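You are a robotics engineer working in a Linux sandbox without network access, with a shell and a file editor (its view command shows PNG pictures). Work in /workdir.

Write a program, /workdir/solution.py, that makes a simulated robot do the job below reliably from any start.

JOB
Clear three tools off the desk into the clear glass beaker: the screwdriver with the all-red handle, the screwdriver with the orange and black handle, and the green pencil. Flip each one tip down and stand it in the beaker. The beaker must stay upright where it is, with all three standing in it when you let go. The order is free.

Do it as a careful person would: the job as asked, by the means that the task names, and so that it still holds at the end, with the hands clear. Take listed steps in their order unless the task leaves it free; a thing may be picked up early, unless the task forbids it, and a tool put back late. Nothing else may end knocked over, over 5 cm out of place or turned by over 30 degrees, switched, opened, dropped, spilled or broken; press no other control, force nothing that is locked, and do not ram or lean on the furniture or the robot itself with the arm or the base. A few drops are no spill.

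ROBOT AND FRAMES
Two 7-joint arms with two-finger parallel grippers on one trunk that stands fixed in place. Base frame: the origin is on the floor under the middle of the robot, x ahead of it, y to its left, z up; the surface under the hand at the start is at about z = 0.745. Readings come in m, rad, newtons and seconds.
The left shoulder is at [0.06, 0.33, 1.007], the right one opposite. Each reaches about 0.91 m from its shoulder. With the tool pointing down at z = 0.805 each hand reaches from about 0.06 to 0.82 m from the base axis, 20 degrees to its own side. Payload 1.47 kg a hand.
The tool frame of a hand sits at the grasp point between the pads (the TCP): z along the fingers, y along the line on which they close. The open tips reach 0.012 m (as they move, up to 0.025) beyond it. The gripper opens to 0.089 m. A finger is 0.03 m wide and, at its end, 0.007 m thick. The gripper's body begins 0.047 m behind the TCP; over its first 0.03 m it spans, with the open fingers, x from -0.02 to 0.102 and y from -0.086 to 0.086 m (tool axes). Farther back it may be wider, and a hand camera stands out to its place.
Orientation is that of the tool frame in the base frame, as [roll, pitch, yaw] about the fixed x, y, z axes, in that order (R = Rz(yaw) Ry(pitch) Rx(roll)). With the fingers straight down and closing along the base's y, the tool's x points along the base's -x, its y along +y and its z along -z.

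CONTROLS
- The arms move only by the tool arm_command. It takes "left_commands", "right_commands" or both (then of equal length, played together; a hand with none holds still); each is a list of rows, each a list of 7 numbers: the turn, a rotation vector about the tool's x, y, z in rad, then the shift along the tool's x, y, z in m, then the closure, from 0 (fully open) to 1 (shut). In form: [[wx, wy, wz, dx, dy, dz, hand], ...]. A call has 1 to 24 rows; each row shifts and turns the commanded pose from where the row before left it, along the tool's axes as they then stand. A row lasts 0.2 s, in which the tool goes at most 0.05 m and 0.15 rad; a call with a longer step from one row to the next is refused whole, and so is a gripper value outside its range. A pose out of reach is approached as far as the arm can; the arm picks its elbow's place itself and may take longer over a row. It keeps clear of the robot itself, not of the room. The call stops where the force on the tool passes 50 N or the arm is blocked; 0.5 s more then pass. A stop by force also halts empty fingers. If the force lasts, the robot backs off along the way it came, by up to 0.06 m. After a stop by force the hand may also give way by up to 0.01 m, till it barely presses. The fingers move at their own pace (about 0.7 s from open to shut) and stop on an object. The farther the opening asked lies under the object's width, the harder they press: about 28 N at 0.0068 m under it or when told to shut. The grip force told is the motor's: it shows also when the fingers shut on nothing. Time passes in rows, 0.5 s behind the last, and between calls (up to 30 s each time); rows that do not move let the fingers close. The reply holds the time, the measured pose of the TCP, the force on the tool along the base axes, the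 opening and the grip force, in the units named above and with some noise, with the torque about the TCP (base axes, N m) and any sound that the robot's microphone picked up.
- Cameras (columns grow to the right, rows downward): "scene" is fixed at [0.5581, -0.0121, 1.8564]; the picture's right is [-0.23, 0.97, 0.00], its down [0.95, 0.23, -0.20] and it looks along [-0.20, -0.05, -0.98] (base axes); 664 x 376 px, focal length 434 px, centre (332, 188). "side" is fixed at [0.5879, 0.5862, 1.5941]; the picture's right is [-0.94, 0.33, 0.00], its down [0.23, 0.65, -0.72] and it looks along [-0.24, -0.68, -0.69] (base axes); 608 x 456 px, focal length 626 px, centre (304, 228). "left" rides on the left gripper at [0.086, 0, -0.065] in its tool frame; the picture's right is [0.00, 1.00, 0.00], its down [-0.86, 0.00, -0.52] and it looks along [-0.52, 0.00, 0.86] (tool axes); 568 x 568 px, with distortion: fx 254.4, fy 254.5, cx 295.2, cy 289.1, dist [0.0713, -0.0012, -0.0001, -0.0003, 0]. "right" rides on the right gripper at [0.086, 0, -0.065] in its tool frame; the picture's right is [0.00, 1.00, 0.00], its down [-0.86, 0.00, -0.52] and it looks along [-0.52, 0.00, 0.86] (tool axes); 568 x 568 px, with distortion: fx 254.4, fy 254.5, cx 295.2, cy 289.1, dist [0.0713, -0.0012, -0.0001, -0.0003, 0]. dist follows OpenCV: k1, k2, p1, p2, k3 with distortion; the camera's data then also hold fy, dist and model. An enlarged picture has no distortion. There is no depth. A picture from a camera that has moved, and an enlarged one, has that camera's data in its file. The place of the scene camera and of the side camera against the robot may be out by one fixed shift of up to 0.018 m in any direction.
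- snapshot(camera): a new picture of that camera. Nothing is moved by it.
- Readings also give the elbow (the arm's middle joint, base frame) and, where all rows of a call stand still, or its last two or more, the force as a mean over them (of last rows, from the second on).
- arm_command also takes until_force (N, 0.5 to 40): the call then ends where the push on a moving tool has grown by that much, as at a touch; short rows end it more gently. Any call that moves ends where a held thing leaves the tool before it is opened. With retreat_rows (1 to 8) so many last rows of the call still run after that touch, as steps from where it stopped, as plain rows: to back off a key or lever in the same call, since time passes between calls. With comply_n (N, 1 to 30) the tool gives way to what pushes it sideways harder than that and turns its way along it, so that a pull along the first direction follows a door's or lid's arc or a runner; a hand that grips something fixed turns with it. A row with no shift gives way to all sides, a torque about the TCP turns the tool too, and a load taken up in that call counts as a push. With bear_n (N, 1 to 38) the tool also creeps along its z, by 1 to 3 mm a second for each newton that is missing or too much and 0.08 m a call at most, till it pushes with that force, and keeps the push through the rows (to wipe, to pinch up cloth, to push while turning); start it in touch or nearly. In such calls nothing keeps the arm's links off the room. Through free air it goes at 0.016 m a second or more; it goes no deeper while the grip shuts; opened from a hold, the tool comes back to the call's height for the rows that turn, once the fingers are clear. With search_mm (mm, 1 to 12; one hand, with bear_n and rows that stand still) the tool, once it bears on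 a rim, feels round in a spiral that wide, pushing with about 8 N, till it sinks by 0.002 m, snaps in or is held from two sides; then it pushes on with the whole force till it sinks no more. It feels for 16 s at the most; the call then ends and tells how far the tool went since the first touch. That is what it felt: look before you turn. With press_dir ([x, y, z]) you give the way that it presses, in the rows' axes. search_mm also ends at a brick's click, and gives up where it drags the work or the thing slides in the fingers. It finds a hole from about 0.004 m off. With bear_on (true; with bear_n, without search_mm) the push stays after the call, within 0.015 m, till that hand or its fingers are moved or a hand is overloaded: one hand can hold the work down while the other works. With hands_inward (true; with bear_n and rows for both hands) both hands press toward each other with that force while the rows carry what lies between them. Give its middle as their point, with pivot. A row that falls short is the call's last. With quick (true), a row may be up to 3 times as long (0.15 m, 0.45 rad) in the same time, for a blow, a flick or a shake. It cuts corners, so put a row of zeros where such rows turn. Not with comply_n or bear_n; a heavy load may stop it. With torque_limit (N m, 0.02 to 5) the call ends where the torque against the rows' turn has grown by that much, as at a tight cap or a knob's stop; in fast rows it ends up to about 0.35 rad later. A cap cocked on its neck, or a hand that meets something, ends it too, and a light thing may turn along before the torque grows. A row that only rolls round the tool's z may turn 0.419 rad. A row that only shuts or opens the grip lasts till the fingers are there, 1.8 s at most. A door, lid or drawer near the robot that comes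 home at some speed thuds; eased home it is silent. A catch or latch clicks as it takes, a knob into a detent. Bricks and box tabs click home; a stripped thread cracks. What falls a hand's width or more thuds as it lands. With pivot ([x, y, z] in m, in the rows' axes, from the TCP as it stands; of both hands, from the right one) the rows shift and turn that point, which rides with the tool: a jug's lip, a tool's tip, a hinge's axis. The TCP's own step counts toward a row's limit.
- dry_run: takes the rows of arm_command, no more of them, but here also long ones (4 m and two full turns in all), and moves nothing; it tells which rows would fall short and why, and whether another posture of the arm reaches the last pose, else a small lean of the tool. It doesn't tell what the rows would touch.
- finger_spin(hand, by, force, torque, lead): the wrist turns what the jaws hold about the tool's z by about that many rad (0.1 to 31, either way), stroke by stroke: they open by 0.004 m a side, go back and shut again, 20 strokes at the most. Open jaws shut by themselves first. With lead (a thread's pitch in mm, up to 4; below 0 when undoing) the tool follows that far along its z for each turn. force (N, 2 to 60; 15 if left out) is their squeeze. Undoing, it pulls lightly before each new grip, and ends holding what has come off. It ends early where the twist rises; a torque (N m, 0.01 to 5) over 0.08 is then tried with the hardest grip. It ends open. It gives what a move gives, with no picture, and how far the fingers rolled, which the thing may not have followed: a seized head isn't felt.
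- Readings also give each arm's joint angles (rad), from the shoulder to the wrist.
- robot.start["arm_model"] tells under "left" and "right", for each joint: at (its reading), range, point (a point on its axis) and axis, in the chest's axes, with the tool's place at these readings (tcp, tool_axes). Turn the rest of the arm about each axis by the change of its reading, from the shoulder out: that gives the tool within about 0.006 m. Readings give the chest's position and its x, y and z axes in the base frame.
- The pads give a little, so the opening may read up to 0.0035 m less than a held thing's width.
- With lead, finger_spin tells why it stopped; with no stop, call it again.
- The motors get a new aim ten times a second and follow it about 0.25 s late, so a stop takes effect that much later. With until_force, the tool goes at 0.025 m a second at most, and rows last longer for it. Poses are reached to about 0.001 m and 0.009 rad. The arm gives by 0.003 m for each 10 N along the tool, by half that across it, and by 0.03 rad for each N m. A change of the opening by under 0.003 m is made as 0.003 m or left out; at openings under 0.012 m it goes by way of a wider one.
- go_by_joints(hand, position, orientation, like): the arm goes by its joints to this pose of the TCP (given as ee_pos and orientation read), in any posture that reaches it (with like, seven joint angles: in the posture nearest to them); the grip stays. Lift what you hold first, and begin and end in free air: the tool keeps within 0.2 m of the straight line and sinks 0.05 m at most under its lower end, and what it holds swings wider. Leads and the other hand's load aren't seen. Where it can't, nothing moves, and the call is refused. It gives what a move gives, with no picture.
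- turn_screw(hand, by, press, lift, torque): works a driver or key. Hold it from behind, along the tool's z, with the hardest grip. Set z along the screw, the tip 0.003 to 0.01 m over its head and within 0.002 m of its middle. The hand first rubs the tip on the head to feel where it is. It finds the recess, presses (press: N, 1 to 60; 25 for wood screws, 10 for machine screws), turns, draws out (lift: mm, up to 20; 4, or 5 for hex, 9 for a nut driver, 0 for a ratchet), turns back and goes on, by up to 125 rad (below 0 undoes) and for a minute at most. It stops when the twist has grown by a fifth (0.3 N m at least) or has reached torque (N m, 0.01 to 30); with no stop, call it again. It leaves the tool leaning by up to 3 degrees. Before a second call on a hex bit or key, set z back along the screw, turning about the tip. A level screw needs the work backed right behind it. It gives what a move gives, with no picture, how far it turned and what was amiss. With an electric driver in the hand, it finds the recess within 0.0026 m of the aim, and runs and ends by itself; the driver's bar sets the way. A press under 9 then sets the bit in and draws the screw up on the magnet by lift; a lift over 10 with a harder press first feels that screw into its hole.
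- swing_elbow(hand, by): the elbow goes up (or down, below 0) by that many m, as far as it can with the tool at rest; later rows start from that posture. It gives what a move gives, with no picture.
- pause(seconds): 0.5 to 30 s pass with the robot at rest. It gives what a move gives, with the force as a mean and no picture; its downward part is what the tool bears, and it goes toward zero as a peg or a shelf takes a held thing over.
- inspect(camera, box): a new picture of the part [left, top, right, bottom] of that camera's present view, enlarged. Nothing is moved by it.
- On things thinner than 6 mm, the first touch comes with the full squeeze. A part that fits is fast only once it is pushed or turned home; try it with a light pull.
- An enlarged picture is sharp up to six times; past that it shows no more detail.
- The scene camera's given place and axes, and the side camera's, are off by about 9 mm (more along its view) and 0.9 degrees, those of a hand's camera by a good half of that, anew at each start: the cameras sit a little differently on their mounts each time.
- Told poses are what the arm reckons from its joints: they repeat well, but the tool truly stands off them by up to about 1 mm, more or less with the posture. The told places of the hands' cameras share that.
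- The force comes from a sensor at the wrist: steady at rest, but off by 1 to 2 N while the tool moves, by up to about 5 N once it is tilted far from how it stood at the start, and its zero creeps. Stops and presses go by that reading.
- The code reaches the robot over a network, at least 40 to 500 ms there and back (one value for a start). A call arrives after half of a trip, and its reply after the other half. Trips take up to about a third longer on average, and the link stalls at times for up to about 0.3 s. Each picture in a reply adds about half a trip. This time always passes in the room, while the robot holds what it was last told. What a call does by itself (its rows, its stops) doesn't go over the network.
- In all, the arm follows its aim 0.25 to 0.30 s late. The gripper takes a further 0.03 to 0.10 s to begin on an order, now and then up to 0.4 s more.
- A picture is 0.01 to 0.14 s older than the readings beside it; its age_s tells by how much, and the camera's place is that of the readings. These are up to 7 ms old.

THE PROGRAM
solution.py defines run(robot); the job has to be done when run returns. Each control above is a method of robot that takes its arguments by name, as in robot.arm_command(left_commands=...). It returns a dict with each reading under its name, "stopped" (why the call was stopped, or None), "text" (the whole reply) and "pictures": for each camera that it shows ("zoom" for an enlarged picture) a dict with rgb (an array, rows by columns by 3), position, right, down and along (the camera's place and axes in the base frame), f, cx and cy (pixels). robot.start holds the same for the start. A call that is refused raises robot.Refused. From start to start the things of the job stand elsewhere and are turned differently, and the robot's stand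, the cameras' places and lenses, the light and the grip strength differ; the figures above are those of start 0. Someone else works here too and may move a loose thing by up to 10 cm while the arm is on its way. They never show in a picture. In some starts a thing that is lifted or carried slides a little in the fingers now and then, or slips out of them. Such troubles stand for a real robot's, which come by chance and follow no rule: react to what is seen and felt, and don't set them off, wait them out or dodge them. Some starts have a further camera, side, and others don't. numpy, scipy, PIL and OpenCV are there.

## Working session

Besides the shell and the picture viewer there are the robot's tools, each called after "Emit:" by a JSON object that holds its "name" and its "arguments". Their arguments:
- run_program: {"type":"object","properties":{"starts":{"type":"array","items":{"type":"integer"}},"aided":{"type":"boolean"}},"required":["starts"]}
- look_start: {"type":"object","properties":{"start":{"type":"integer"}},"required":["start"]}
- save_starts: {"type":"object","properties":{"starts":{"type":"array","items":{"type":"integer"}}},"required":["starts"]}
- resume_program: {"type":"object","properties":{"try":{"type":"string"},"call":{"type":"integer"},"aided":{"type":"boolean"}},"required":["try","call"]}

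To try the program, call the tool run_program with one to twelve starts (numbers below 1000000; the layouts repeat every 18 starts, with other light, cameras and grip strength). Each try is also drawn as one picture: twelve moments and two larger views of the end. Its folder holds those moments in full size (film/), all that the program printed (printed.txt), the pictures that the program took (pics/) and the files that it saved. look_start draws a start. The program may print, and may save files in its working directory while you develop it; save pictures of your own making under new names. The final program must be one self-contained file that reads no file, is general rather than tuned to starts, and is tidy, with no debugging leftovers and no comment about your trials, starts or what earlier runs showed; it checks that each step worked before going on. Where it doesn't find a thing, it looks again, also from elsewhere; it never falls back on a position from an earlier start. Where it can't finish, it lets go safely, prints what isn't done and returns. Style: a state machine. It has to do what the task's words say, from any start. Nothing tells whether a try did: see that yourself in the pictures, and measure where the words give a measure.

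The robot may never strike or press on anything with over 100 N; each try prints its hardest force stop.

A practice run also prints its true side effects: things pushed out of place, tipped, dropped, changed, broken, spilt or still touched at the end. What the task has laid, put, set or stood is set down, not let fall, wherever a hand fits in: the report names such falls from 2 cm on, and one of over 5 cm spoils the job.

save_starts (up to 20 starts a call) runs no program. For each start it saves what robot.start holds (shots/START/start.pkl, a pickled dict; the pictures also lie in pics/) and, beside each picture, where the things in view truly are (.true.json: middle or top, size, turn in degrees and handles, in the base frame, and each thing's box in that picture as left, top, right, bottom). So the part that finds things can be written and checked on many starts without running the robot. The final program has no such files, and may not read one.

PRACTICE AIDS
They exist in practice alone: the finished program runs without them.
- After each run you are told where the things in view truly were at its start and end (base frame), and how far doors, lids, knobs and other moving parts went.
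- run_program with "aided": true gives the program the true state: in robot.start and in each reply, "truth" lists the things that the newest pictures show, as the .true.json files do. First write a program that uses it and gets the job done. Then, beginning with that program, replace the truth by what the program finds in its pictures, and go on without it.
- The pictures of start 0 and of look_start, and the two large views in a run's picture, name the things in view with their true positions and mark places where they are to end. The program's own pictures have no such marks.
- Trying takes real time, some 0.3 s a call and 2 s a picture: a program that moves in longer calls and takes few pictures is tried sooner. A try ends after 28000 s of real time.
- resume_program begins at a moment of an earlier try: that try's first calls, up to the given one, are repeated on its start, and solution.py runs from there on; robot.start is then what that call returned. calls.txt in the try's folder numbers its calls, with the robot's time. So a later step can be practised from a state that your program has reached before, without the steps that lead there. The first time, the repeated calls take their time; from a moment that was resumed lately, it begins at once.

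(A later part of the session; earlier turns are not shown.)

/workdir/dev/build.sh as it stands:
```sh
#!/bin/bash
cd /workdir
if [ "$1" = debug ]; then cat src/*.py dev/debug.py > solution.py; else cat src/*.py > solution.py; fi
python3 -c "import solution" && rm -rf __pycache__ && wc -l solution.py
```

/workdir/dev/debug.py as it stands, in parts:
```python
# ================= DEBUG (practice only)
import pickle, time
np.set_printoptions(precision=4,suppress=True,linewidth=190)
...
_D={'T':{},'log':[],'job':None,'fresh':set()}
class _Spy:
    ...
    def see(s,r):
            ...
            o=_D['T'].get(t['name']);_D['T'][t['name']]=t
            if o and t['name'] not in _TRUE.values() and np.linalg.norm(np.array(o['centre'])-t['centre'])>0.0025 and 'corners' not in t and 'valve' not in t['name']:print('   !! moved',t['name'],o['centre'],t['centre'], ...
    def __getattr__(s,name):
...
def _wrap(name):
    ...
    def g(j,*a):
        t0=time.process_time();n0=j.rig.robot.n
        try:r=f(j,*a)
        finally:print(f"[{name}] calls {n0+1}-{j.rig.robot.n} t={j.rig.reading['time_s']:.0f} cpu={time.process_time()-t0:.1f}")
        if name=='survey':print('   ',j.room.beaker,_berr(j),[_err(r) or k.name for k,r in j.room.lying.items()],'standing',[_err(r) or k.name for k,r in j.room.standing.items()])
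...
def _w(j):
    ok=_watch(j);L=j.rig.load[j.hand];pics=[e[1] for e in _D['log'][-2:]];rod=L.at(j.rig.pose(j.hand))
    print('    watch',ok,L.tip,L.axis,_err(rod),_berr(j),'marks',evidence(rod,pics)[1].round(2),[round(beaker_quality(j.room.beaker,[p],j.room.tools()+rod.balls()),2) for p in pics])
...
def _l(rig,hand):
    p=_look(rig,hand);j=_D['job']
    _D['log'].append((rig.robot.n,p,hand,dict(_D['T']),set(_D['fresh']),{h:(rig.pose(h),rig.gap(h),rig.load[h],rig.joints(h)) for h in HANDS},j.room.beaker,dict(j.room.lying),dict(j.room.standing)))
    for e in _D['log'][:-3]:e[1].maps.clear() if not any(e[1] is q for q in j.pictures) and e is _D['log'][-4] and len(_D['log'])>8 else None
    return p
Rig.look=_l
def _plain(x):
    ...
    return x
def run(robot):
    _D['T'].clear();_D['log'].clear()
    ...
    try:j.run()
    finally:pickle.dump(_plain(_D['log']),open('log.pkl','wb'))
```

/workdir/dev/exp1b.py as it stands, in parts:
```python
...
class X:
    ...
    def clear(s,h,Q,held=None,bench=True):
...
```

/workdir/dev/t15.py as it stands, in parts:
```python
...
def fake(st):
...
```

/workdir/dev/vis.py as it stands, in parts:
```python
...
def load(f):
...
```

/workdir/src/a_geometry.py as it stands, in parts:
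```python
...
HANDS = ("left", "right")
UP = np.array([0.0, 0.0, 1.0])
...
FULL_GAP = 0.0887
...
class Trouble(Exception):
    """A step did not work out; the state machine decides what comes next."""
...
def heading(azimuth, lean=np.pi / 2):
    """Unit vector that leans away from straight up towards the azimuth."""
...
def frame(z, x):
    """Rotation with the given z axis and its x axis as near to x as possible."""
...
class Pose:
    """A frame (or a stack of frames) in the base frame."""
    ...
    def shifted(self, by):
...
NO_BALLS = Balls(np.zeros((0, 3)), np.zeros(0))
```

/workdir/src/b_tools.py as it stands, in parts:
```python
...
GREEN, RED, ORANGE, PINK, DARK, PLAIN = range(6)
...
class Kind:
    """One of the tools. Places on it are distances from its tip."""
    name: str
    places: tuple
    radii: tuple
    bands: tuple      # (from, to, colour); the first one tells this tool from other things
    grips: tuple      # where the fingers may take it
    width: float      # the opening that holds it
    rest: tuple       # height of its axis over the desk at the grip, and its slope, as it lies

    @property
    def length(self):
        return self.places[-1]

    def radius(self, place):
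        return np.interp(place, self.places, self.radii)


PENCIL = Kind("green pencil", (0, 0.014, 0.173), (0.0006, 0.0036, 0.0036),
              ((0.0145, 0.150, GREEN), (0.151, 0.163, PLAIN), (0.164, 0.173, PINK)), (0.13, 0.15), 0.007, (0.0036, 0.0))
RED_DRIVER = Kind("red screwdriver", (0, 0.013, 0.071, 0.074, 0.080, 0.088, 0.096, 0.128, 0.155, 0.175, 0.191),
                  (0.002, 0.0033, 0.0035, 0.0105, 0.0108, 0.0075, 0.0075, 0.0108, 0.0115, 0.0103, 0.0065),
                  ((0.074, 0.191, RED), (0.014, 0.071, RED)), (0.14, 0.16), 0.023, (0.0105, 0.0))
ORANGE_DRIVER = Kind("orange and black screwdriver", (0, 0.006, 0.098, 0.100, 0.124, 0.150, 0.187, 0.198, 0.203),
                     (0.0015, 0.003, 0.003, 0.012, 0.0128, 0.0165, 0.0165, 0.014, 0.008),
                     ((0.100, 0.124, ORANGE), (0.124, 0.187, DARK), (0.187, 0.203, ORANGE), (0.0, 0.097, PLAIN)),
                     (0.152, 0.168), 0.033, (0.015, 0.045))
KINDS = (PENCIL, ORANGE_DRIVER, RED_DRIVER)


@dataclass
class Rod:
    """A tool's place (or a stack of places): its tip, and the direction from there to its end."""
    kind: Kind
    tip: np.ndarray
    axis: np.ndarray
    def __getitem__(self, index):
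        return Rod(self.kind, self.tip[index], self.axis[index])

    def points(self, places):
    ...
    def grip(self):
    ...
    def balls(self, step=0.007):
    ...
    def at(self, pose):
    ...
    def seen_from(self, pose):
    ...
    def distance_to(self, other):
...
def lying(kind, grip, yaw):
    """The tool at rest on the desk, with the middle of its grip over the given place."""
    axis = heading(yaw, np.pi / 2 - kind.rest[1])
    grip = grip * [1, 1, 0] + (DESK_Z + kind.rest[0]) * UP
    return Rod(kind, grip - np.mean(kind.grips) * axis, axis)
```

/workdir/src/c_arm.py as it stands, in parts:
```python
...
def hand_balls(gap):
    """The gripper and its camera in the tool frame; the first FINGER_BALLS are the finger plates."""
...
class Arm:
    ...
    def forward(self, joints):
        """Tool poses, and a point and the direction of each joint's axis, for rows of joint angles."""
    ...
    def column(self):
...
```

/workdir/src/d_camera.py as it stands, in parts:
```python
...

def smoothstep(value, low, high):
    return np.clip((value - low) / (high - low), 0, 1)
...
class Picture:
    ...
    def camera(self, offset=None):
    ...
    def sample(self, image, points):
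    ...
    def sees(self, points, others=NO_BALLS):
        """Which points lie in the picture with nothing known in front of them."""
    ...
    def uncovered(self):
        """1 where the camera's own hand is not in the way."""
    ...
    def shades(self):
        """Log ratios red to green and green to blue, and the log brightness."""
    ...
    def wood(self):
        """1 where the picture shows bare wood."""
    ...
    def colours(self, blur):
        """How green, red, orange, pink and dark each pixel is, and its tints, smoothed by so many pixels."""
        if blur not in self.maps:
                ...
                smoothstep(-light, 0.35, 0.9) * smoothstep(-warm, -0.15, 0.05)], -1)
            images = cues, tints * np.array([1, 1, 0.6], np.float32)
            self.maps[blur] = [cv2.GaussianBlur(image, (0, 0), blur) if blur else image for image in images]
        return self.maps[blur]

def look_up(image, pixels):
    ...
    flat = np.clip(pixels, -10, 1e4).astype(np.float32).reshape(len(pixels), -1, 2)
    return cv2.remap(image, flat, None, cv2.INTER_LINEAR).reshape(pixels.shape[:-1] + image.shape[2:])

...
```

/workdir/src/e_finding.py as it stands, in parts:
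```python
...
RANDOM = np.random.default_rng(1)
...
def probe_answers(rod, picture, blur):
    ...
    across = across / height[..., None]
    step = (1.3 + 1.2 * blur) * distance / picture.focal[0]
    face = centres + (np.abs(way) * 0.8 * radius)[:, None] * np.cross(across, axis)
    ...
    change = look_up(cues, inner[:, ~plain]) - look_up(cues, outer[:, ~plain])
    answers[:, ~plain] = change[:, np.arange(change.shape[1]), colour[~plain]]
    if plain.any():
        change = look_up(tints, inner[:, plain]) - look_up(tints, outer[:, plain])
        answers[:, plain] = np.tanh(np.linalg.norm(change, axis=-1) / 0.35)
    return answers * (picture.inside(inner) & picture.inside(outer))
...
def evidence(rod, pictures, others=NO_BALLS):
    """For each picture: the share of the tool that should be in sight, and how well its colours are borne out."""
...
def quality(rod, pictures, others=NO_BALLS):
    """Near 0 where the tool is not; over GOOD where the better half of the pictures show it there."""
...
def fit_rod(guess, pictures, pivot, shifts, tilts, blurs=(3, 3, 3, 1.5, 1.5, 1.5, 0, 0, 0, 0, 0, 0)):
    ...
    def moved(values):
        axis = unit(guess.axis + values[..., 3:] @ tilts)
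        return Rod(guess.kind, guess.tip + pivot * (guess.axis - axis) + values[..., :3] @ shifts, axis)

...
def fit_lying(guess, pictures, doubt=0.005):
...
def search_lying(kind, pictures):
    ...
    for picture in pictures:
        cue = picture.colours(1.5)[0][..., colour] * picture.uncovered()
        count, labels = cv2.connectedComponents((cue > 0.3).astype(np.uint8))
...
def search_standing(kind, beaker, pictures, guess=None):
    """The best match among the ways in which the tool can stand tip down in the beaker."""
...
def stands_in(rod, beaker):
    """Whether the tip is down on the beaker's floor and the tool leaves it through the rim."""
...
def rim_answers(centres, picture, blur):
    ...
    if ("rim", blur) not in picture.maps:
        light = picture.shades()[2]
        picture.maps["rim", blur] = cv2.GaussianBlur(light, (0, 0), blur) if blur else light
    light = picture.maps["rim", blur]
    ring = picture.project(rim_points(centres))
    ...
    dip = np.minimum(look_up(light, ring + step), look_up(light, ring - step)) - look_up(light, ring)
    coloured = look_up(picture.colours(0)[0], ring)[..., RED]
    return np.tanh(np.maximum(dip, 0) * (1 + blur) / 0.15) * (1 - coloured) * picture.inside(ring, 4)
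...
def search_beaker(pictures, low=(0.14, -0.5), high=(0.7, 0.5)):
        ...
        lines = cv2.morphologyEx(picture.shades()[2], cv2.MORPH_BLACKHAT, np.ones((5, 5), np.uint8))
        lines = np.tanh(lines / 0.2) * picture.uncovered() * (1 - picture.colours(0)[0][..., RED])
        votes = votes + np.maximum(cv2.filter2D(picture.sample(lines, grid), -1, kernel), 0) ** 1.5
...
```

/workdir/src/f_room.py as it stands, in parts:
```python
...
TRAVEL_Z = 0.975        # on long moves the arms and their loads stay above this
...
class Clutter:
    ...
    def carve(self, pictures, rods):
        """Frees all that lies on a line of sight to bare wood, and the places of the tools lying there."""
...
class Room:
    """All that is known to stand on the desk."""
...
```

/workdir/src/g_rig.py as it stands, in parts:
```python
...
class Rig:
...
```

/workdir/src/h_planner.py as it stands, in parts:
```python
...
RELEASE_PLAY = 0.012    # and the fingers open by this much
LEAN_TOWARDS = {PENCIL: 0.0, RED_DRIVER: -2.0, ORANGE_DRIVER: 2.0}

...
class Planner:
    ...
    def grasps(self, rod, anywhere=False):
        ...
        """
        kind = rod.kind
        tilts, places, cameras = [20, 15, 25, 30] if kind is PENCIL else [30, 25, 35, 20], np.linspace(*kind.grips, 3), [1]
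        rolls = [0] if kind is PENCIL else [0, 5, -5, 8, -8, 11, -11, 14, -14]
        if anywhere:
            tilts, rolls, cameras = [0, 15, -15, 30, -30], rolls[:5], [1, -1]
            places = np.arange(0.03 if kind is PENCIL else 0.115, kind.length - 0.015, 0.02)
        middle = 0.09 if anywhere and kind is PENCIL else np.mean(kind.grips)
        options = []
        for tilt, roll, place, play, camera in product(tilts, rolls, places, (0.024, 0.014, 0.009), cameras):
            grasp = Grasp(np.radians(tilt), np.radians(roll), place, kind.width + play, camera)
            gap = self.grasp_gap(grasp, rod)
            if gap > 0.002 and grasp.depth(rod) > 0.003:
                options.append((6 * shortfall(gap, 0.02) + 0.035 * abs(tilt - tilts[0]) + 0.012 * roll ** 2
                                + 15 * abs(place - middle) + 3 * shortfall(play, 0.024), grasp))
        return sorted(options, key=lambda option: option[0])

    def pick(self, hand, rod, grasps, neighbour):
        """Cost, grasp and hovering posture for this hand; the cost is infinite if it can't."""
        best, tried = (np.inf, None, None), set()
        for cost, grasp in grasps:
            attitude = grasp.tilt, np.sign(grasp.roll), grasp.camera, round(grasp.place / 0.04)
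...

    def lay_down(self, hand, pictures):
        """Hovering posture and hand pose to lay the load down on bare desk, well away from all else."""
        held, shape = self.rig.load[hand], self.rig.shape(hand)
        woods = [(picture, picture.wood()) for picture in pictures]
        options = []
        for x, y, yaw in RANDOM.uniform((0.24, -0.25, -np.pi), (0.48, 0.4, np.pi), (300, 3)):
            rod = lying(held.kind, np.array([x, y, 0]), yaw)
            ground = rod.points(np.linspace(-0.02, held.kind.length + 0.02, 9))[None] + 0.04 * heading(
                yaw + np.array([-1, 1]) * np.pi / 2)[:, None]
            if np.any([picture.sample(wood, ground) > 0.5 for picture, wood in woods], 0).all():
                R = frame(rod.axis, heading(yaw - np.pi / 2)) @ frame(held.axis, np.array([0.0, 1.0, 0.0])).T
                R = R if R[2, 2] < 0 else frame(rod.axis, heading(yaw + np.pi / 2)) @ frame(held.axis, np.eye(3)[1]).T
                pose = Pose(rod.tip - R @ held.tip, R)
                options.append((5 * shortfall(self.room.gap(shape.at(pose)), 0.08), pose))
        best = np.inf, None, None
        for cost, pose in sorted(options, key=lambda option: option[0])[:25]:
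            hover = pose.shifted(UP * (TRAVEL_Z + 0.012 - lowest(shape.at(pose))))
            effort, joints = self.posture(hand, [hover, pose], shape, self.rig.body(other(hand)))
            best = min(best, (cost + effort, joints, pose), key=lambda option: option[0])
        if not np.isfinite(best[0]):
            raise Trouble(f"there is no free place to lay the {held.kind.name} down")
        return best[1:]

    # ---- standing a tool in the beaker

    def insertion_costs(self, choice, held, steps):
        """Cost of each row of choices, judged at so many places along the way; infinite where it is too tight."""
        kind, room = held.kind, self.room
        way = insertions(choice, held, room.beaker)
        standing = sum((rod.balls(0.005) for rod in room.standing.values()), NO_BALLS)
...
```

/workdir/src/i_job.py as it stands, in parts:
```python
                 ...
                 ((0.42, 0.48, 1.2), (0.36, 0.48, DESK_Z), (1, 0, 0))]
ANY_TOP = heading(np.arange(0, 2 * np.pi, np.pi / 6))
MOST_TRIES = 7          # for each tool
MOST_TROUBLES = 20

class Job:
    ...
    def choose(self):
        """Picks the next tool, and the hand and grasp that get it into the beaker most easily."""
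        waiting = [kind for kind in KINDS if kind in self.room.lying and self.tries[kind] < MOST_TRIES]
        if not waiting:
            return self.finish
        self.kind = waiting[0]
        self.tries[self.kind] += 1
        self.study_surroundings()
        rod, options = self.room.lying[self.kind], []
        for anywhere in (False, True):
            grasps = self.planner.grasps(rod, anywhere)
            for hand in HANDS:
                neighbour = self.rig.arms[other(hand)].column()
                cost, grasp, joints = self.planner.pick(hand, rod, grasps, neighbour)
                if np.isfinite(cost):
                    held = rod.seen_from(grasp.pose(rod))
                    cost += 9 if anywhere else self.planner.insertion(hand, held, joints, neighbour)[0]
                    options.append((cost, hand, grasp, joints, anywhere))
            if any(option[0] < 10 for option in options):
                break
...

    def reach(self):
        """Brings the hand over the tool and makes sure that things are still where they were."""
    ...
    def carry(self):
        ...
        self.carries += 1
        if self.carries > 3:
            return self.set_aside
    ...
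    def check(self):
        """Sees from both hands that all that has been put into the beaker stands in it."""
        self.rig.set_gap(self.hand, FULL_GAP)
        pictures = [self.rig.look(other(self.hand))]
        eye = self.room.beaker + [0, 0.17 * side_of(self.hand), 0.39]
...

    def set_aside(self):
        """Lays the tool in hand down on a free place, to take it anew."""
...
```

```bash
cd /workdir && python3 - <<'E'
import re
def sub(f,a,b):
    s=open(f).read();assert s.count(a)==1,(f,a,s.count(a));open(f,'w').write(s.replace(a,b))
s=open('src/b_tools.py').read()
i=s.index('PENCIL = Kind');j=s.index('KINDS = ')
s=s[:i]+'''PENCIL = Kind("green pencil",
              outline=((0, 0.0006), (0.014, 0.0036), (0.173, 0.0036)),
              bands=((0.0145, 0.150, GREEN), (0.151, 0.163, PLAIN), (0.164, 0.173, PINK)),
              grips=(0.13, 0.15), balance=0.09, width=0.007, height=0.0036, slope=0.0)
RED_DRIVER = Kind("red screwdriver",
                  outline=((0, 0.002), (0.013, 0.0033), (0.071, 0.0035), (0.074, 0.0105), (0.080, 0.0108),
                           (0.087, 0.0071), (0.097, 0.0071), (0.132, 0.0108), (0.177, 0.0108), (0.187, 0.0085),
                           (0.191, 0.006)),
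                  bands=((0.074, 0.191, RED), (0.014, 0.071, RED)),
                  grips=(0.14, 0.16), balance=0.135, width=0.023, height=0.0105, slope=0.0)
ORANGE_DRIVER = Kind("orange and black screwdriver",
                     outline=((0, 0.0015), (0.006, 0.003), (0.099, 0.003), (0.100, 0.0095), (0.103, 0.012),
                              (0.108, 0.013), (0.120, 0.0121), (0.127, 0.0126), (0.148, 0.016), (0.192, 0.016),
                              (0.198, 0.0148), (0.202, 0.0115), (0.204, 0.007)),
                     bands=((0.100, 0.124, ORANGE), (0.124, 0.186, DARK), (0.186, 0.204, ORANGE), (0.0, 0.097, PLAIN)),
                     grips=(0.152, 0.168), balance=0.155, width=0.033, height=0.016, slope=0.045)
'''+s[j:]
i=s.index('    name: str');j=s.index('PENCIL = Kind')
s=s[:i]+'''    name: str
    outline: tuple    # (place, radius)
    bands: tuple      # (from, to, colour); the first one tells this tool from other things
    grips: tuple      # between these places the fingers take it to stand it in the beaker
    balance: float    # and here just to move it
    width: float      # the opening that holds it
    height: float     # of its axis over the desk at the grip, as it lies
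    slope: float

    @property
    def length(self):
        return self.outline[-1][0]

    def radius(self, place):
        return np.interp(place, *zip(*self.outline))


'''+s[j:]
open('src/b_tools.py','w').write(s)
import glob
for f in glob.glob('src/*.py'):
    s=open(f).read();s=s.replace('.rest[0]','.height').replace('.rest[1]','.slope');open(f,'w').write(s)
sub('src/d_camera.py','''        """How green, red, orange, pink and dark each pixel is, and its tints, smoothed by so many pixels."""''','''        """How green, red, orange, pink and dark each pixel is, and its tints, as bytes, smoothed by so many pixels."""''')
sub('src/d_camera.py','''            images = cues, tints * np.array([1, 1, 0.6], np.float32)
            self.maps[blur] = [cv2.GaussianBlur(image, (0, 0), blur) if blur else image for image in images]
''','''            images = 255 * cues, 128 + TINT_UNIT * tints * np.array([1, 1, 0.6], np.float32)
            self.maps[blur] = [np.clip(blurred(image, blur) + 0.5, 0, 255).astype(np.uint8) for image in images]
''')
sub('src/d_camera.py','''def smoothstep(''','''TINT_UNIT = 64


def blurred(image, blur):
    return cv2.GaussianBlur(image, (0, 0), blur) if blur else image


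def smoothstep(''')
sub('src/d_camera.py','''    return cv2.remap(image, flat, None, cv2.INTER_LINEAR).reshape(pixels.shape[:-1] + image.shape[2:])''','''    values = cv2.remap(image, flat, None, cv2.INTER_LINEAR)
    return values.reshape(pixels.shape[:-1] + image.shape[2:]).astype(np.float32)''')
sub('src/e_finding.py','''    step = (1.3 + 1.2 * blur) * distance / picture.focal[0]''','''    step = (1.3 + 1.2 * blur) * np.maximum(distance / picture.focal[0], 0.0008)''')
sub('src/e_finding.py','''colour[~plain]]
''','''colour[~plain]] / 255
''')
sub('src/e_finding.py','''np.linalg.norm(change, axis=-1) / 0.35)''','''np.linalg.norm(change, axis=-1) / (0.35 * TINT_UNIT))''')
sub('src/e_finding.py','''picture.colours(1.5)[0][..., colour] * picture.uncovered()''','''picture.colours(1.5)[0][..., colour] / 255 * picture.uncovered()''')
sub('src/e_finding.py','''        light = picture.shades()[2]
        picture.maps["rim", blur] = cv2.GaussianBlur(light, (0, 0), blur) if blur else light
''','''        picture.maps["rim", blur] = blurred(picture.shades()[2], blur)
''')
sub('src/e_finding.py','''ring)[..., RED]''','''ring)[..., RED] / 255''')
sub('src/e_finding.py','''(1 - picture.colours(0)[0][..., RED])''','''(1 - picture.colours(0)[0][..., RED] / np.float32(255))''')
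E
cat > dev/t20.py <<'E'
exec(open('dev/logs.py').read())
for r in ('008_start0','009_start22','009_start24','009_start26'):
    P=load(r);print(r)
    for p in P:
        out=[]
        for kind,rod in p.lying.items():
            if np.linalg.norm(p.camera().p-rod.grip())<0.2 and p.sees(rod.grip()[None]).all():
                f=fit_lying(rod,[p],0.003);out.append(f'{kind.name[:3]} q {quality(f,[p]):.2f} e {((f.tip+f.axis*kind.length/2-p.T[TRUE[kind]]["centre"])*1000).round(1)}')
        if out:print('  ',p.n,out)
        p.maps.clear()
    for a,b in zip(P,P[1:]):
        if a.standing and a.hand!=b.hand and not any(v[2] for v in a.hands.values()) and abs(np.linalg.norm((b.camera().p-b.beaker)[:2])-0.17)<0.015:
            for kind,g in a.standing.items():
                rod=search_standing(kind,a.beaker,[a,b],g);oth=sum((x.balls() for k,x in a.standing.items() if k is not kind),NO_BALLS)
                print('   check',a.n,kind.name[:3],stands_in(rod,a.beaker),(rod.tip-a.beaker).round(3),[x.round(2) for x in evidence(rod,[a,b],oth)],a.file[-13:],b.file[-13:])
E
python3 dev/t20.py
```

```text
008_start0
   20 ['gre q 1.00 e [-0.8  0.4 -0.7]']
   22 ['gre q 0.00 e [-50.3 -23.4  -0.5]']
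   44 ['gre q 1.00 e [-0.8  0.4 -0.8]']
   46 ['gre q 0.92 e [-0.8  0.1 -0.6]']
   64 ['gre q 1.00 e [-0.7  0.5 -1.2]']
   66 ['gre q 0.93 e [-0.7  0.4 -1.1]']
   111 ['ora q 0.59 e [ 2.4  1.7 -1.7]']
   113 ['ora q 0.67 e [ 2.6  1.5 -1.4]']
   156 ['red q 0.90 e [-1.4 -0.3 -1.6]']
   158 ['red q 0.86 e [-2.1 -0.2 -1.1]']
   check 94 gre True [-0.024  0.013 -0.003] [array([1., 1.]), array([0.35, 0.94])] /115_left.png 117_right.png
   check 138 gre True [-0.027  0.007 -0.   ] [array([0.94, 1.  ]), array([0.77, 0.65])] 165_right.png /167_left.png
   check 138 ora True [ 0.007 -0.024  0.001] [array([1., 1.]), array([0.66, 0.3 ])] 165_right.png /167_left.png
   check 186 gre True [-0.013  0.023 -0.007] [array([1. , 0.7]), array([0.04, 0.85])] /217_left.png 219_right.png
   check 186 ora True [ 0.003 -0.025 -0.001] [array([1., 1.]), array([0.55, 0.6 ])] /217_left.png 219_right.png
   check 186 red True [ 0.026  0.002 -0.001] [array([0.95, 1.  ]), array([0.52, 0.43])] /217_left.png 219_right.png
009_start22
   24 ['gre q 0.72 e [-1.1  1.2 -0.1]']
   26 ['gre q 0.68 e [-0.9  1.4 -0.2]']
   44 ['gre q 0.90 e [-2.  -0.2 -0.9]']
   46 ['gre q 0.93 e [-2.   0.1 -0.4]']
   72 ['gre q 1.00 e [-2.3 -0.6 -0.8]']
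   74 ['gre q 1.00 e [-2.3 -0.6 -0.8]']
   110 ['ora q 0.62 e [ 1.5  1.6 -2.5]']
   112 ['ora q 0.65 e [ 1.9  1.7 -1.8]']
   155 ['red q 0.88 e [ 0.1 -0.2 -0.4]']
   157 ['red q 0.65 e [-0.1 -0.5 -1.1]']
   175 ['red q 0.85 e [ 0.7  0.6 -1.4]']
   177 ['red q 0.85 e [ 0.1  1.  -1.2]']
   check 100 gre True [-0.028  0.005 -0.002] [array([1., 1.]), array([0.53, 0.6 ])] 125_right.png /128_left.png
   check 137 gre True [-0.028  0.004 -0.001] [array([0.94, 1.  ]), array([0.76, 0.46])] 166_right.png /169_left.png
   check 137 ora True [ 0.008 -0.026  0.   ] [array([1., 1.]), array([0.66, 0.37])] 166_right.png /169_left.png
   check 207 gre True [-0.024  0.007 -0.002] [array([0.66, 0.77]), array([0.49, 0.59])] /244_left.png 247_right.png
   check 207 ora True [ 0.012 -0.009 -0.007] [array([1., 1.]), array([0.43, 0.58])] /244_left.png 247_right.png
   check 207 red True [ 0.008  0.015 -0.003] [array([0.67, 0.8 ]), array([0.39, 0.49])] /244_left.png 247_right.png
009_start24
   22 ['gre q 1.00 e [-0.1  0.1 -0.2]']
   24 ['gre q 1.00 e [ 0.1  0.1 -0.2]']
   73 ['ora q 0.75 e [ 0.9 -2.8 -1.9]']
   75 ['ora q 0.80 e [ 0.8 -2.8 -1.7]']
   118 ['red q 0.92 e [-1.8  0.2  0.4]']
   120 ['red q 0.86 e [-2.7 -0.3 -0.3]']
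   check 50 gre True [-0.022  0.013 -0.003] [array([1., 1.]), array([0.26, 0.97])] /062_left.png 065_right.png
   check 52 gre True [-0.026  0.008 -0.002] [array([1., 1.]), array([0.87, 0.67])] 065_right.png /070_left.png
   check 100 gre True [-0.026  0.007 -0.001] [array([1.  , 0.89]), array([0.48, 0.76])] /123_left.png 125_right.png
   check 100 ora True [ 0.009 -0.024  0.   ] [array([1., 1.]), array([0.43, 0.75])] /123_left.png 125_right.png
   check 149 gre True [-0.027  0.008 -0.002] [array([1.  , 0.83]), array([0.49, 0.62])] /178_left.png 180_right.png
   check 149 ora True [ 0.012 -0.023  0.003] [array([1.  , 0.89]), array([0.39, 0.61])] /178_left.png 180_right.png
   check 149 red True [0.022 0.004 0.   ] [array([0.95, 1.  ]), array([0.43, 0.53])] /178_left.png 180_right.png
009_start26
   20 ['gre q 1.00 e [-0.5  2.1 -0.4]']
   22 ['gre q 1.00 e [-0.4  1.6 -0.3]']
   73 ['ora q 0.64 e [ 2.1 -0.7 -1.7]']
   75 ['ora q 0.75 e [ 2.  -0.7 -1.6]']
   131 ['red q 0.94 e [-1.6 -0.3  0. ]']
   133 ['red q 0.92 e [-2.7 -0.3  0. ]']
   check 48 gre True [-0.024  0.01  -0.002] [array([1., 1.]), array([0.06, 0.96])] /059_left.png 064_right.png
   check 100 gre True [-0.024  0.012 -0.003] [array([0.94, 1.  ]), array([0.88, 0.21])] 123_right.png /125_left.png
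   check 100 ora True [-0.002 -0.022 -0.003] [array([1., 1.]), array([0.66, 0.27])] 123_right.png /125_left.png
   check 159 gre True [-0.025  0.015 -0.001] [array([0.77, 0.71]), array([0.46, 0.89])] /189_left.png 191_right.png
   check 159 ora True [-0.004 -0.019 -0.001] [array([1., 1.]), array([0.3 , 0.74])] /189_left.png 191_right.png
   check 159 red True [0.019 0.008 0.003] [array([0.67, 1.  ]), array([0.58, 0.54])] /189_left.png 191_right.png
```

```bash
cd /workdir && cat > dev/t21.py <<'E'
exec(open('dev/logs.py').read());exec(open('dev/t15.py').read().split("if __name__")[0].split('\n',1)[1])
for r,st in (('008_start0',0),('009_start22',4),('009_start24',6)):
    P=load(r);rig=Rig(fake(st));room=Room();pl=Planner(rig,room);p=P[6];room.beaker=p.beaker;room.lying=dict(p.lying)
    rod=room.lying[RED_DRIVER];S=[q for q in P if abs(q.camera().p[2]-rod.grip()[2]-0.39)<0.012 and np.linalg.norm((q.camera().p-rod.grip())[:2])<0.24 and q.camera().p[0]>0.55 and RED_DRIVER in q.lying]
    rod=fit_lying(rod,S);room.lying={RED_DRIVER:rod};room.clutter.carve(P[:6]+S,[rod]);print(r,len(S),rod.tip)
    for cam in (1,-1):
      for s in (0.115,0.135,0.15):
        print('  cam',cam,'s',s,' | '.join(f't{t}: '+' '.join('%3.0f'%(1000*pl.grasp_gap(Grasp(np.radians(t),np.radians(ro),s,0.037,cam),rod)) for ro in (0,-4,-8)) for t in (-10,0,10,15,20,30)))
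E
python3 dev/t21.py
```

```text
008_start0 3 [ 0.7687 -0.2139  0.7561]
  cam 1 s 0.115 t-10: -11 -15 -17 | t0:   4  -1  -5 | t10:   1  10  11 | t15:  -6   4  11 | t20: -10  -1   7 | t30: -11  -5  -4
  cam 1 s 0.135 t-10:   3  -1  -5 | t0:   3   6   8 | t10:  -8  -1   2 | t15: -12  -6  -2 | t20: -13  -9  -6 | t30: -11 -11 -11
  cam 1 s 0.15 t-10:   2   5   4 | t0:  -4  -2   2 | t10: -12  -8  -5 | t15: -12  -8  -9 | t20: -12 -11 -10 | t30: -11 -11  -8
  cam -1 s 0.115 t-10:  12  10   2 | t0:   9  14  13 | t10:   1  10  15 | t15:  -6   4  11 | t20: -10  -1   7 | t30: -11  -5  -4
  cam -1 s 0.135 t-10:   7  12  10 | t0:   3   6  11 | t10:  -8  -1   2 | t15: -12  -6  -2 | t20: -13  -9  -6 | t30: -11 -11 -11
  cam -1 s 0.15 t-10:   2   5  10 | t0:  -4  -2   2 | t10: -12  -8  -5 | t15: -12  -8  -9 | t20: -12 -11 -10 | t30: -11 -11  -8
009_start22 3 [ 0.7702 -0.1644  0.7531]
  cam 1 s 0.115 t-10:  -9 -13 -16 | t0:   5   1  -4 | t10:   9  13  12 | t15:   5   9  14 | t20:   2   7  12 | t30:  -0   4   9
  cam 1 s 0.135 t-10:   4  -0  -4 | t0:   5   9   8 | t10:   1   6  11 | t15:  -1   4   9 | t20:  -3   1   5 | t30: -10  -7  -4
  cam 1 s 0.15 t-10:   4   9   7 | t0:   0   5  10 | t10:  -3   0   3 | t15:  -7  -5  -2 | t20: -11 -10  -5 | t30: -11  -7  -2
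  cam -1 s 0.115 t-10:  15  10   2 | t0:  13  18  13 | t10:   9  13  17 | t15:   5   9  14 | t20:   2   7  12 | t30:  -0   4   9
  cam -1 s 0.135 t-10:  12  16  11 | t0:   5   9  14 | t10:   1   6  11 | t15:  -1   4   9 | t20:  -3   1   5 | t30: -10  -7  -4
  cam -1 s 0.15 t-10:   4   9  14 | t0:   0   5  10 | t10:  -3   0   3 | t15:  -7  -5  -2 | t20: -11 -10  -5 | t30: -11  -7  -2
009_start24 3 [ 0.7692 -0.215   0.7542]
  cam 1 s 0.115 t-10:  -8 -12 -16 | t0:   6   1  -3 | t10:  -2   7  13 | t15:  -8   2   9 | t20: -10  -3   3 | t30: -13 -10  -7
  cam 1 s 0.135 t-10:   4  -0  -4 | t0:   4   8   9 | t10: -10  -5  -1 | t15: -12  -7  -4 | t20: -13 -11  -7 | t30: -11 -11 -10
  cam 1 s 0.15 t-10:   3   7   7 | t0:  -7  -6  -1 | t10: -13 -12  -7 | t15: -12 -11 -11 | t20: -11 -11 -11 | t30: -11  -9  -4
  cam -1 s 0.115 t-10:  15   8  -4 | t0:  12  14   7 | t10:  -2   7  15 | t15:  -8   2   9 | t20: -10  -3   3 | t30: -13 -10  -7
  cam -1 s 0.135 t-10:  11  16  12 | t0:   4   8  10 | t10: -10  -5  -1 | t15: -12  -7  -4 | t20: -13 -11  -7 | t30: -11 -11 -10
  cam -1 s 0.15 t-10:   3   7  10 | t0:  -7  -6  -1 | t10: -13 -12  -7 | t15: -12 -11 -11 | t20: -11 -11 -11 | t30: -11  -9  -4
```

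```bash
cd /workdir && python3 - <<'E'
def sub(f,a,b):
    s=open(f).read();assert s.count(a)==1,(f,a,s.count(a));open(f,'w').write(s.replace(a,b))
B='src/b_tools.py'
sub(B,'''    grips: tuple      # between these places the fingers take it to stand it in the beaker
    balance: float    # and here just to move it
''','''    grips: tuple      # where the fingers may take it to stand it in the beaker, best first
    holds: tuple      # where they may take it just to move it, best first
''')
sub(B,'grips=(0.13, 0.15), balance=0.09, width=0.007,','grips=(0.14, 0.13, 0.15), holds=(0.09, 0.06, 0.12, 0.035, 0.145),\n              width=0.007,')
sub(B,'grips=(0.14, 0.16), balance=0.135, width=0.023,','grips=(0.15, 0.14, 0.16), holds=(0.135, 0.125, 0.115, 0.15, 0.165),\n                  width=0.023,')
sub(B,'grips=(0.152, 0.168), balance=0.155, width=0.033,','grips=(0.16, 0.152, 0.168), holds=(0.155, 0.14, 0.17, 0.185),\n                     width=0.033,')
import glob
for f in glob.glob('src/*.py'):
    s=open(f).read()
    for k in ('self.kind','guess.kind','kind'):s=s.replace(f'np.mean({k}.grips)',f'{k}.grips[0]')
    open(f,'w').write(s)
H='src/h_planner.py'
s=open(H).read();i=s.index('        kind = rod.kind\n        tilts');j=s.index('        return sorted(options, key=lambda option: option[0])\n\n    def pick')
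s=s[:i]+'''        kind = rod.kind
        rolls = [0] if kind is PENCIL else [0, 4, -4, 8, -8]
        if anywhere:
            tilts, places, cameras = [0, 10, -10, 20, -20, 30, -30], kind.holds, [1, -1]
        else:
            tilts, places, cameras = [20, 15, 25, 10, 30] if kind is PENCIL else [30, 25, 35, 20, 15], kind.grips, [1]
        options = []
        for tilt, roll, place, play, camera in product(tilts, rolls, places, (0.024, 0.014, 0.009), cameras):
            grasp = Grasp(np.radians(tilt), np.radians(roll), place, kind.width + play, camera)
            gap = self.grasp_gap(grasp, rod)
            if gap > 0.003:
                options.append((8 * shortfall(gap, 0.022) + 0.035 * abs(tilt - tilts[0]) + 0.025 * roll ** 2
                                + 15 * abs(place - places[0]) + 3 * shortfall(play, 0.024), grasp))
'''+s[j:]
i=s.index('    def lay_down(self, hand, pictures):');j=s.index('    # ---- standing a tool in the beaker')
s=s[:i]+'''    def lay_down(self, hand, pictures):
        """Hovering posture and hand pose to lay the load down on bare desk, where it is easy to take again."""
        held, shape = self.rig.load[hand], self.rig.shape(hand)
        kind, woods = held.kind, [(picture, picture.wood()) for picture in pictures]
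        regrasp = Grasp(np.radians(25), 0.0, kind.grips[0], kind.width + 0.024)
        here, options = held.at(self.rig.pose(hand)), []
        for x, y, yaw in RANDOM.uniform((0.24, -0.25, -np.pi), (0.46, 0.4, np.pi), (500, 3)):
            rod = lying(kind, np.array([x, y, 0]), yaw)
            ground = (rod.points(np.linspace(-0.03, kind.length + 0.03, 9))
                      + np.array([-0.05, 0.05])[:, None, None] * heading(yaw + np.pi / 2))
            if np.any([picture.sample(wood, ground) > 0.5 for picture, wood in woods], 0).all():
                R = max((frame(rod.axis, side * heading(yaw + np.pi / 2)) @ frame(held.axis, np.eye(3)[1]).T
                         for side in (-1, 1)), key=lambda R: -R[2, 2])
                pose = Pose(rod.tip - R @ held.tip, R)
                gap = min(self.room.gap(shape.at(pose)), self.room.gap(hand_balls(FULL_GAP).at(regrasp.pose(rod))))
                if gap > 0.01:
                    options.append((6 * shortfall(gap, 0.06) + 2 * rod.distance_to(here), pose, rod))
        best = np.inf, None, None
        for cost, pose, rod in sorted(options, key=lambda option: option[0])[:40]:
            if cost < best[0] - 1:
                hover = pose.shifted(UP * (TRAVEL_Z + 0.012 - lowest(shape.at(pose))))
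                effort, joints = self.posture(hand, [hover, pose], shape, self.rig.body(other(hand)))
                again = min(self.pick(taker, rod, [(0, regrasp)])[0] for taker in HANDS)
                best = min(best, (cost + effort + min(again, 8), joints, pose), key=lambda option: option[0])
        if not np.isfinite(best[0]):
            raise Trouble(f"there is no free place to lay the {kind.name} down")
        return best[1:]

'''+s[j:]
s=s.replace('''    def pick(self, hand, rod, grasps, neighbour):
        """Cost, grasp and hovering posture for this hand; the cost is infinite if it can't."""
        best, tried = (np.inf, None, None), set()
''','''    def pick(self, hand, rod, grasps):
        """Cost, grasp and hovering posture for this hand; the cost is infinite if it can't."""
        best, tried, neighbour = (np.inf, None, None), set(), self.rig.arms[other(hand)].column()
''')
s=s.replace('''    def lay_down(self, hand, pictures):''','''    def approach(self, rod):
        """The easiest hand, grasp and hovering posture for the tool, and whether it has to be moved first; or None."""
        options = []
        for anywhere in (False, True):
            grasps = self.grasps(rod, anywhere)
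            for hand in HANDS:
                cost, grasp, joints = self.pick(hand, rod, grasps)
                if np.isfinite(cost) and anywhere:
                    cost += MOVING_COST
                elif np.isfinite(cost):
                    held, neighbour = rod.seen_from(grasp.pose(rod)), self.rig.arms[other(hand)].column()
                    cost += min(self.insertion(hand, held, joints, neighbour)[0], 20)
                options.append((cost, hand, grasp, joints, anywhere))
            best = min(options, key=lambda option: option[0])
            if best[0] < MOVING_COST + 1:
                break
        return best[1:] if np.isfinite(best[0]) else None

    def lay_down(self, hand, pictures):''')
s=s.replace('''LEAN_TOWARDS =''','''MOVING_COST = 7         # of laying a tool down elsewhere and taking it anew
LEAN_TOWARDS =''',1)
open(H,'w').write(s)
J='src/i_job.py'
s=open(J).read();i=s.index('        waiting = [kind');j=s.index('    def reach(self):')
s=s[:i]+'''        waiting = [kind for kind in KINDS if kind in self.room.lying and self.tries[kind] < MOST_TRIES]
        if not waiting:
            return self.finish
        for self.kind in waiting:
            self.study_surroundings()
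            plan = self.planner.approach(self.room.lying[self.kind])
            if plan is not None:
                self.hand, self.grasp, self.hover, move_first = plan
                self.carries = MOST_CARRIES if move_first else 0
                self.tries[self.kind] += 1
                return self.reach
        for kind in waiting:
            self.tries[kind] += MOST_TRIES // 2
        self.studied.clear()
        raise Trouble(f"neither hand has room to take the {self.kind.name}")

'''+s[j:]
s=s.replace('self.carries > 3','self.carries > MOST_CARRIES').replace('MOST_TRIES = 7          # for each tool\n','MOST_TRIES = 10         # for each tool\nMOST_CARRIES = 3        # for each grasp\n')
i=s.index('        self.rig.set_gap(self.hand, FULL_GAP)\n        pictures = [');j=s.index('    def set_aside(self):')
s=s[:i]+'''        room, pictures = self.room, [self.rig.look(other(self.hand))]
        for hand, (ahead, aside) in zip((self.hand, other(self.hand)) * 2, CHECK_VIEWS):
            eye = room.beaker + [ahead, aside * side_of(hand), 0.39]
            pictures += self.view(hand, eye, room.beaker + 0.1 * UP, ANY_TOP)
            self.beaker_moved(pictures[-2:])
            found = {kind: self.find_standing(kind, pictures, guess) for kind, guess in room.standing.items()}
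            if all(found.values()):
                room.standing = found
                return self.choose
        return self.survey

'''+s[j:]
s=s.replace('ANY_TOP =','CHECK_VIEWS = [(0.0, 0.17), (-0.03, 0.2), (0.15, 0.14), (-0.12, 0.12)]    # ahead of and beside the beaker\nANY_TOP =')
open(J,'w').write(s)
D='dev/debug.py'
s=open(D).read()
s=s.replace("_D={'T'","_F=[None]\ndef _p(*a):\n    if _F[0] is None:_F[0]=open('debug.txt','w')\n    print(*a,file=_F[0],flush=True)\n_D={'T'")
head,rest=s.split("_D={'T'",1);rest=rest.replace('print(','_p(');s=head+"_D={'T'"+rest
s=s.replace("and 'valve' not in t['name']","and 'valve' not in t['name'] and 'shield' not in t['name']")
i=s.index("    _D['log'].append(");j=s.index("    return p\nRig.look")
s=s[:i]+"""    _D['log'].append(_plain((rig.robot.n,p,hand,dict(_D['T']),set(_D['fresh']),{h:(rig.pose(h),rig.gap(h),rig.load[h],rig.joints(h)) for h in HANDS},j.room.beaker,dict(j.room.lying),dict(j.room.standing),_D.get('state'))))
    _D['last']=_D.get('last',[])[-1:]+[p]
"""+s[j:]
s=s.replace("pics=[e[1] for e in _D['log'][-2:]]","pics=_D['last']").replace("pickle.dump(_plain(_D['log'])","pickle.dump((_D['log'])")
s=s.replace("        try:r=f(j,*a)\n","        _D['state']=name\n        try:r=f(j,*a)\n        except Exception as e:_p('   TROUBLE',name,repr(e));raise\n")
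s=s.replace("cpu={time.process_time()-t0:.1f}\")","cpu={time.process_time()-t0:.1f} mem={resource.getrusage(0).ru_maxrss//1000}\")").replace('import pickle, time','import pickle, time, resource')
s=s.replace("def run(robot):","""_swing=Rig.swing
def _s(rig,hand,q):
    t0=rig.reading['time_s'];q0=rig.joints(hand);_swing(rig,hand,q)
    if rig.load[hand]:
        P=rig.arms[hand].forward(np.linspace(q0,q,12))[0].p;_p('    swing loaded',P.min(0).round(2),P.max(0).round(2),'dq %.1f t %.1f'%(np.abs(q-q0).max(),rig.reading['time_s']-t0))
Rig.swing=_s
def run(robot):""")
open(D,'w').write(s)
E
dev/build.sh debug
cat > dev/sum.sh <<'E'
#!/bin/bash
# short digest of runs: dev/sum.sh 010
cd /workdir
for d in runs/$1_start*; do echo "== $d"; grep -h "TROUBLE\|!!\|text:\|watch False\|^\[survey\|^\[set_aside\|^\[finish\|^\[give\|carries" $d/debug.txt | cut -c1-150 | sed 's/calls //'; tail -2 $d/printed.txt | cut -c1-200; done
E
chmod +x dev/sum.sh
```

```text
1841 solution.py
```

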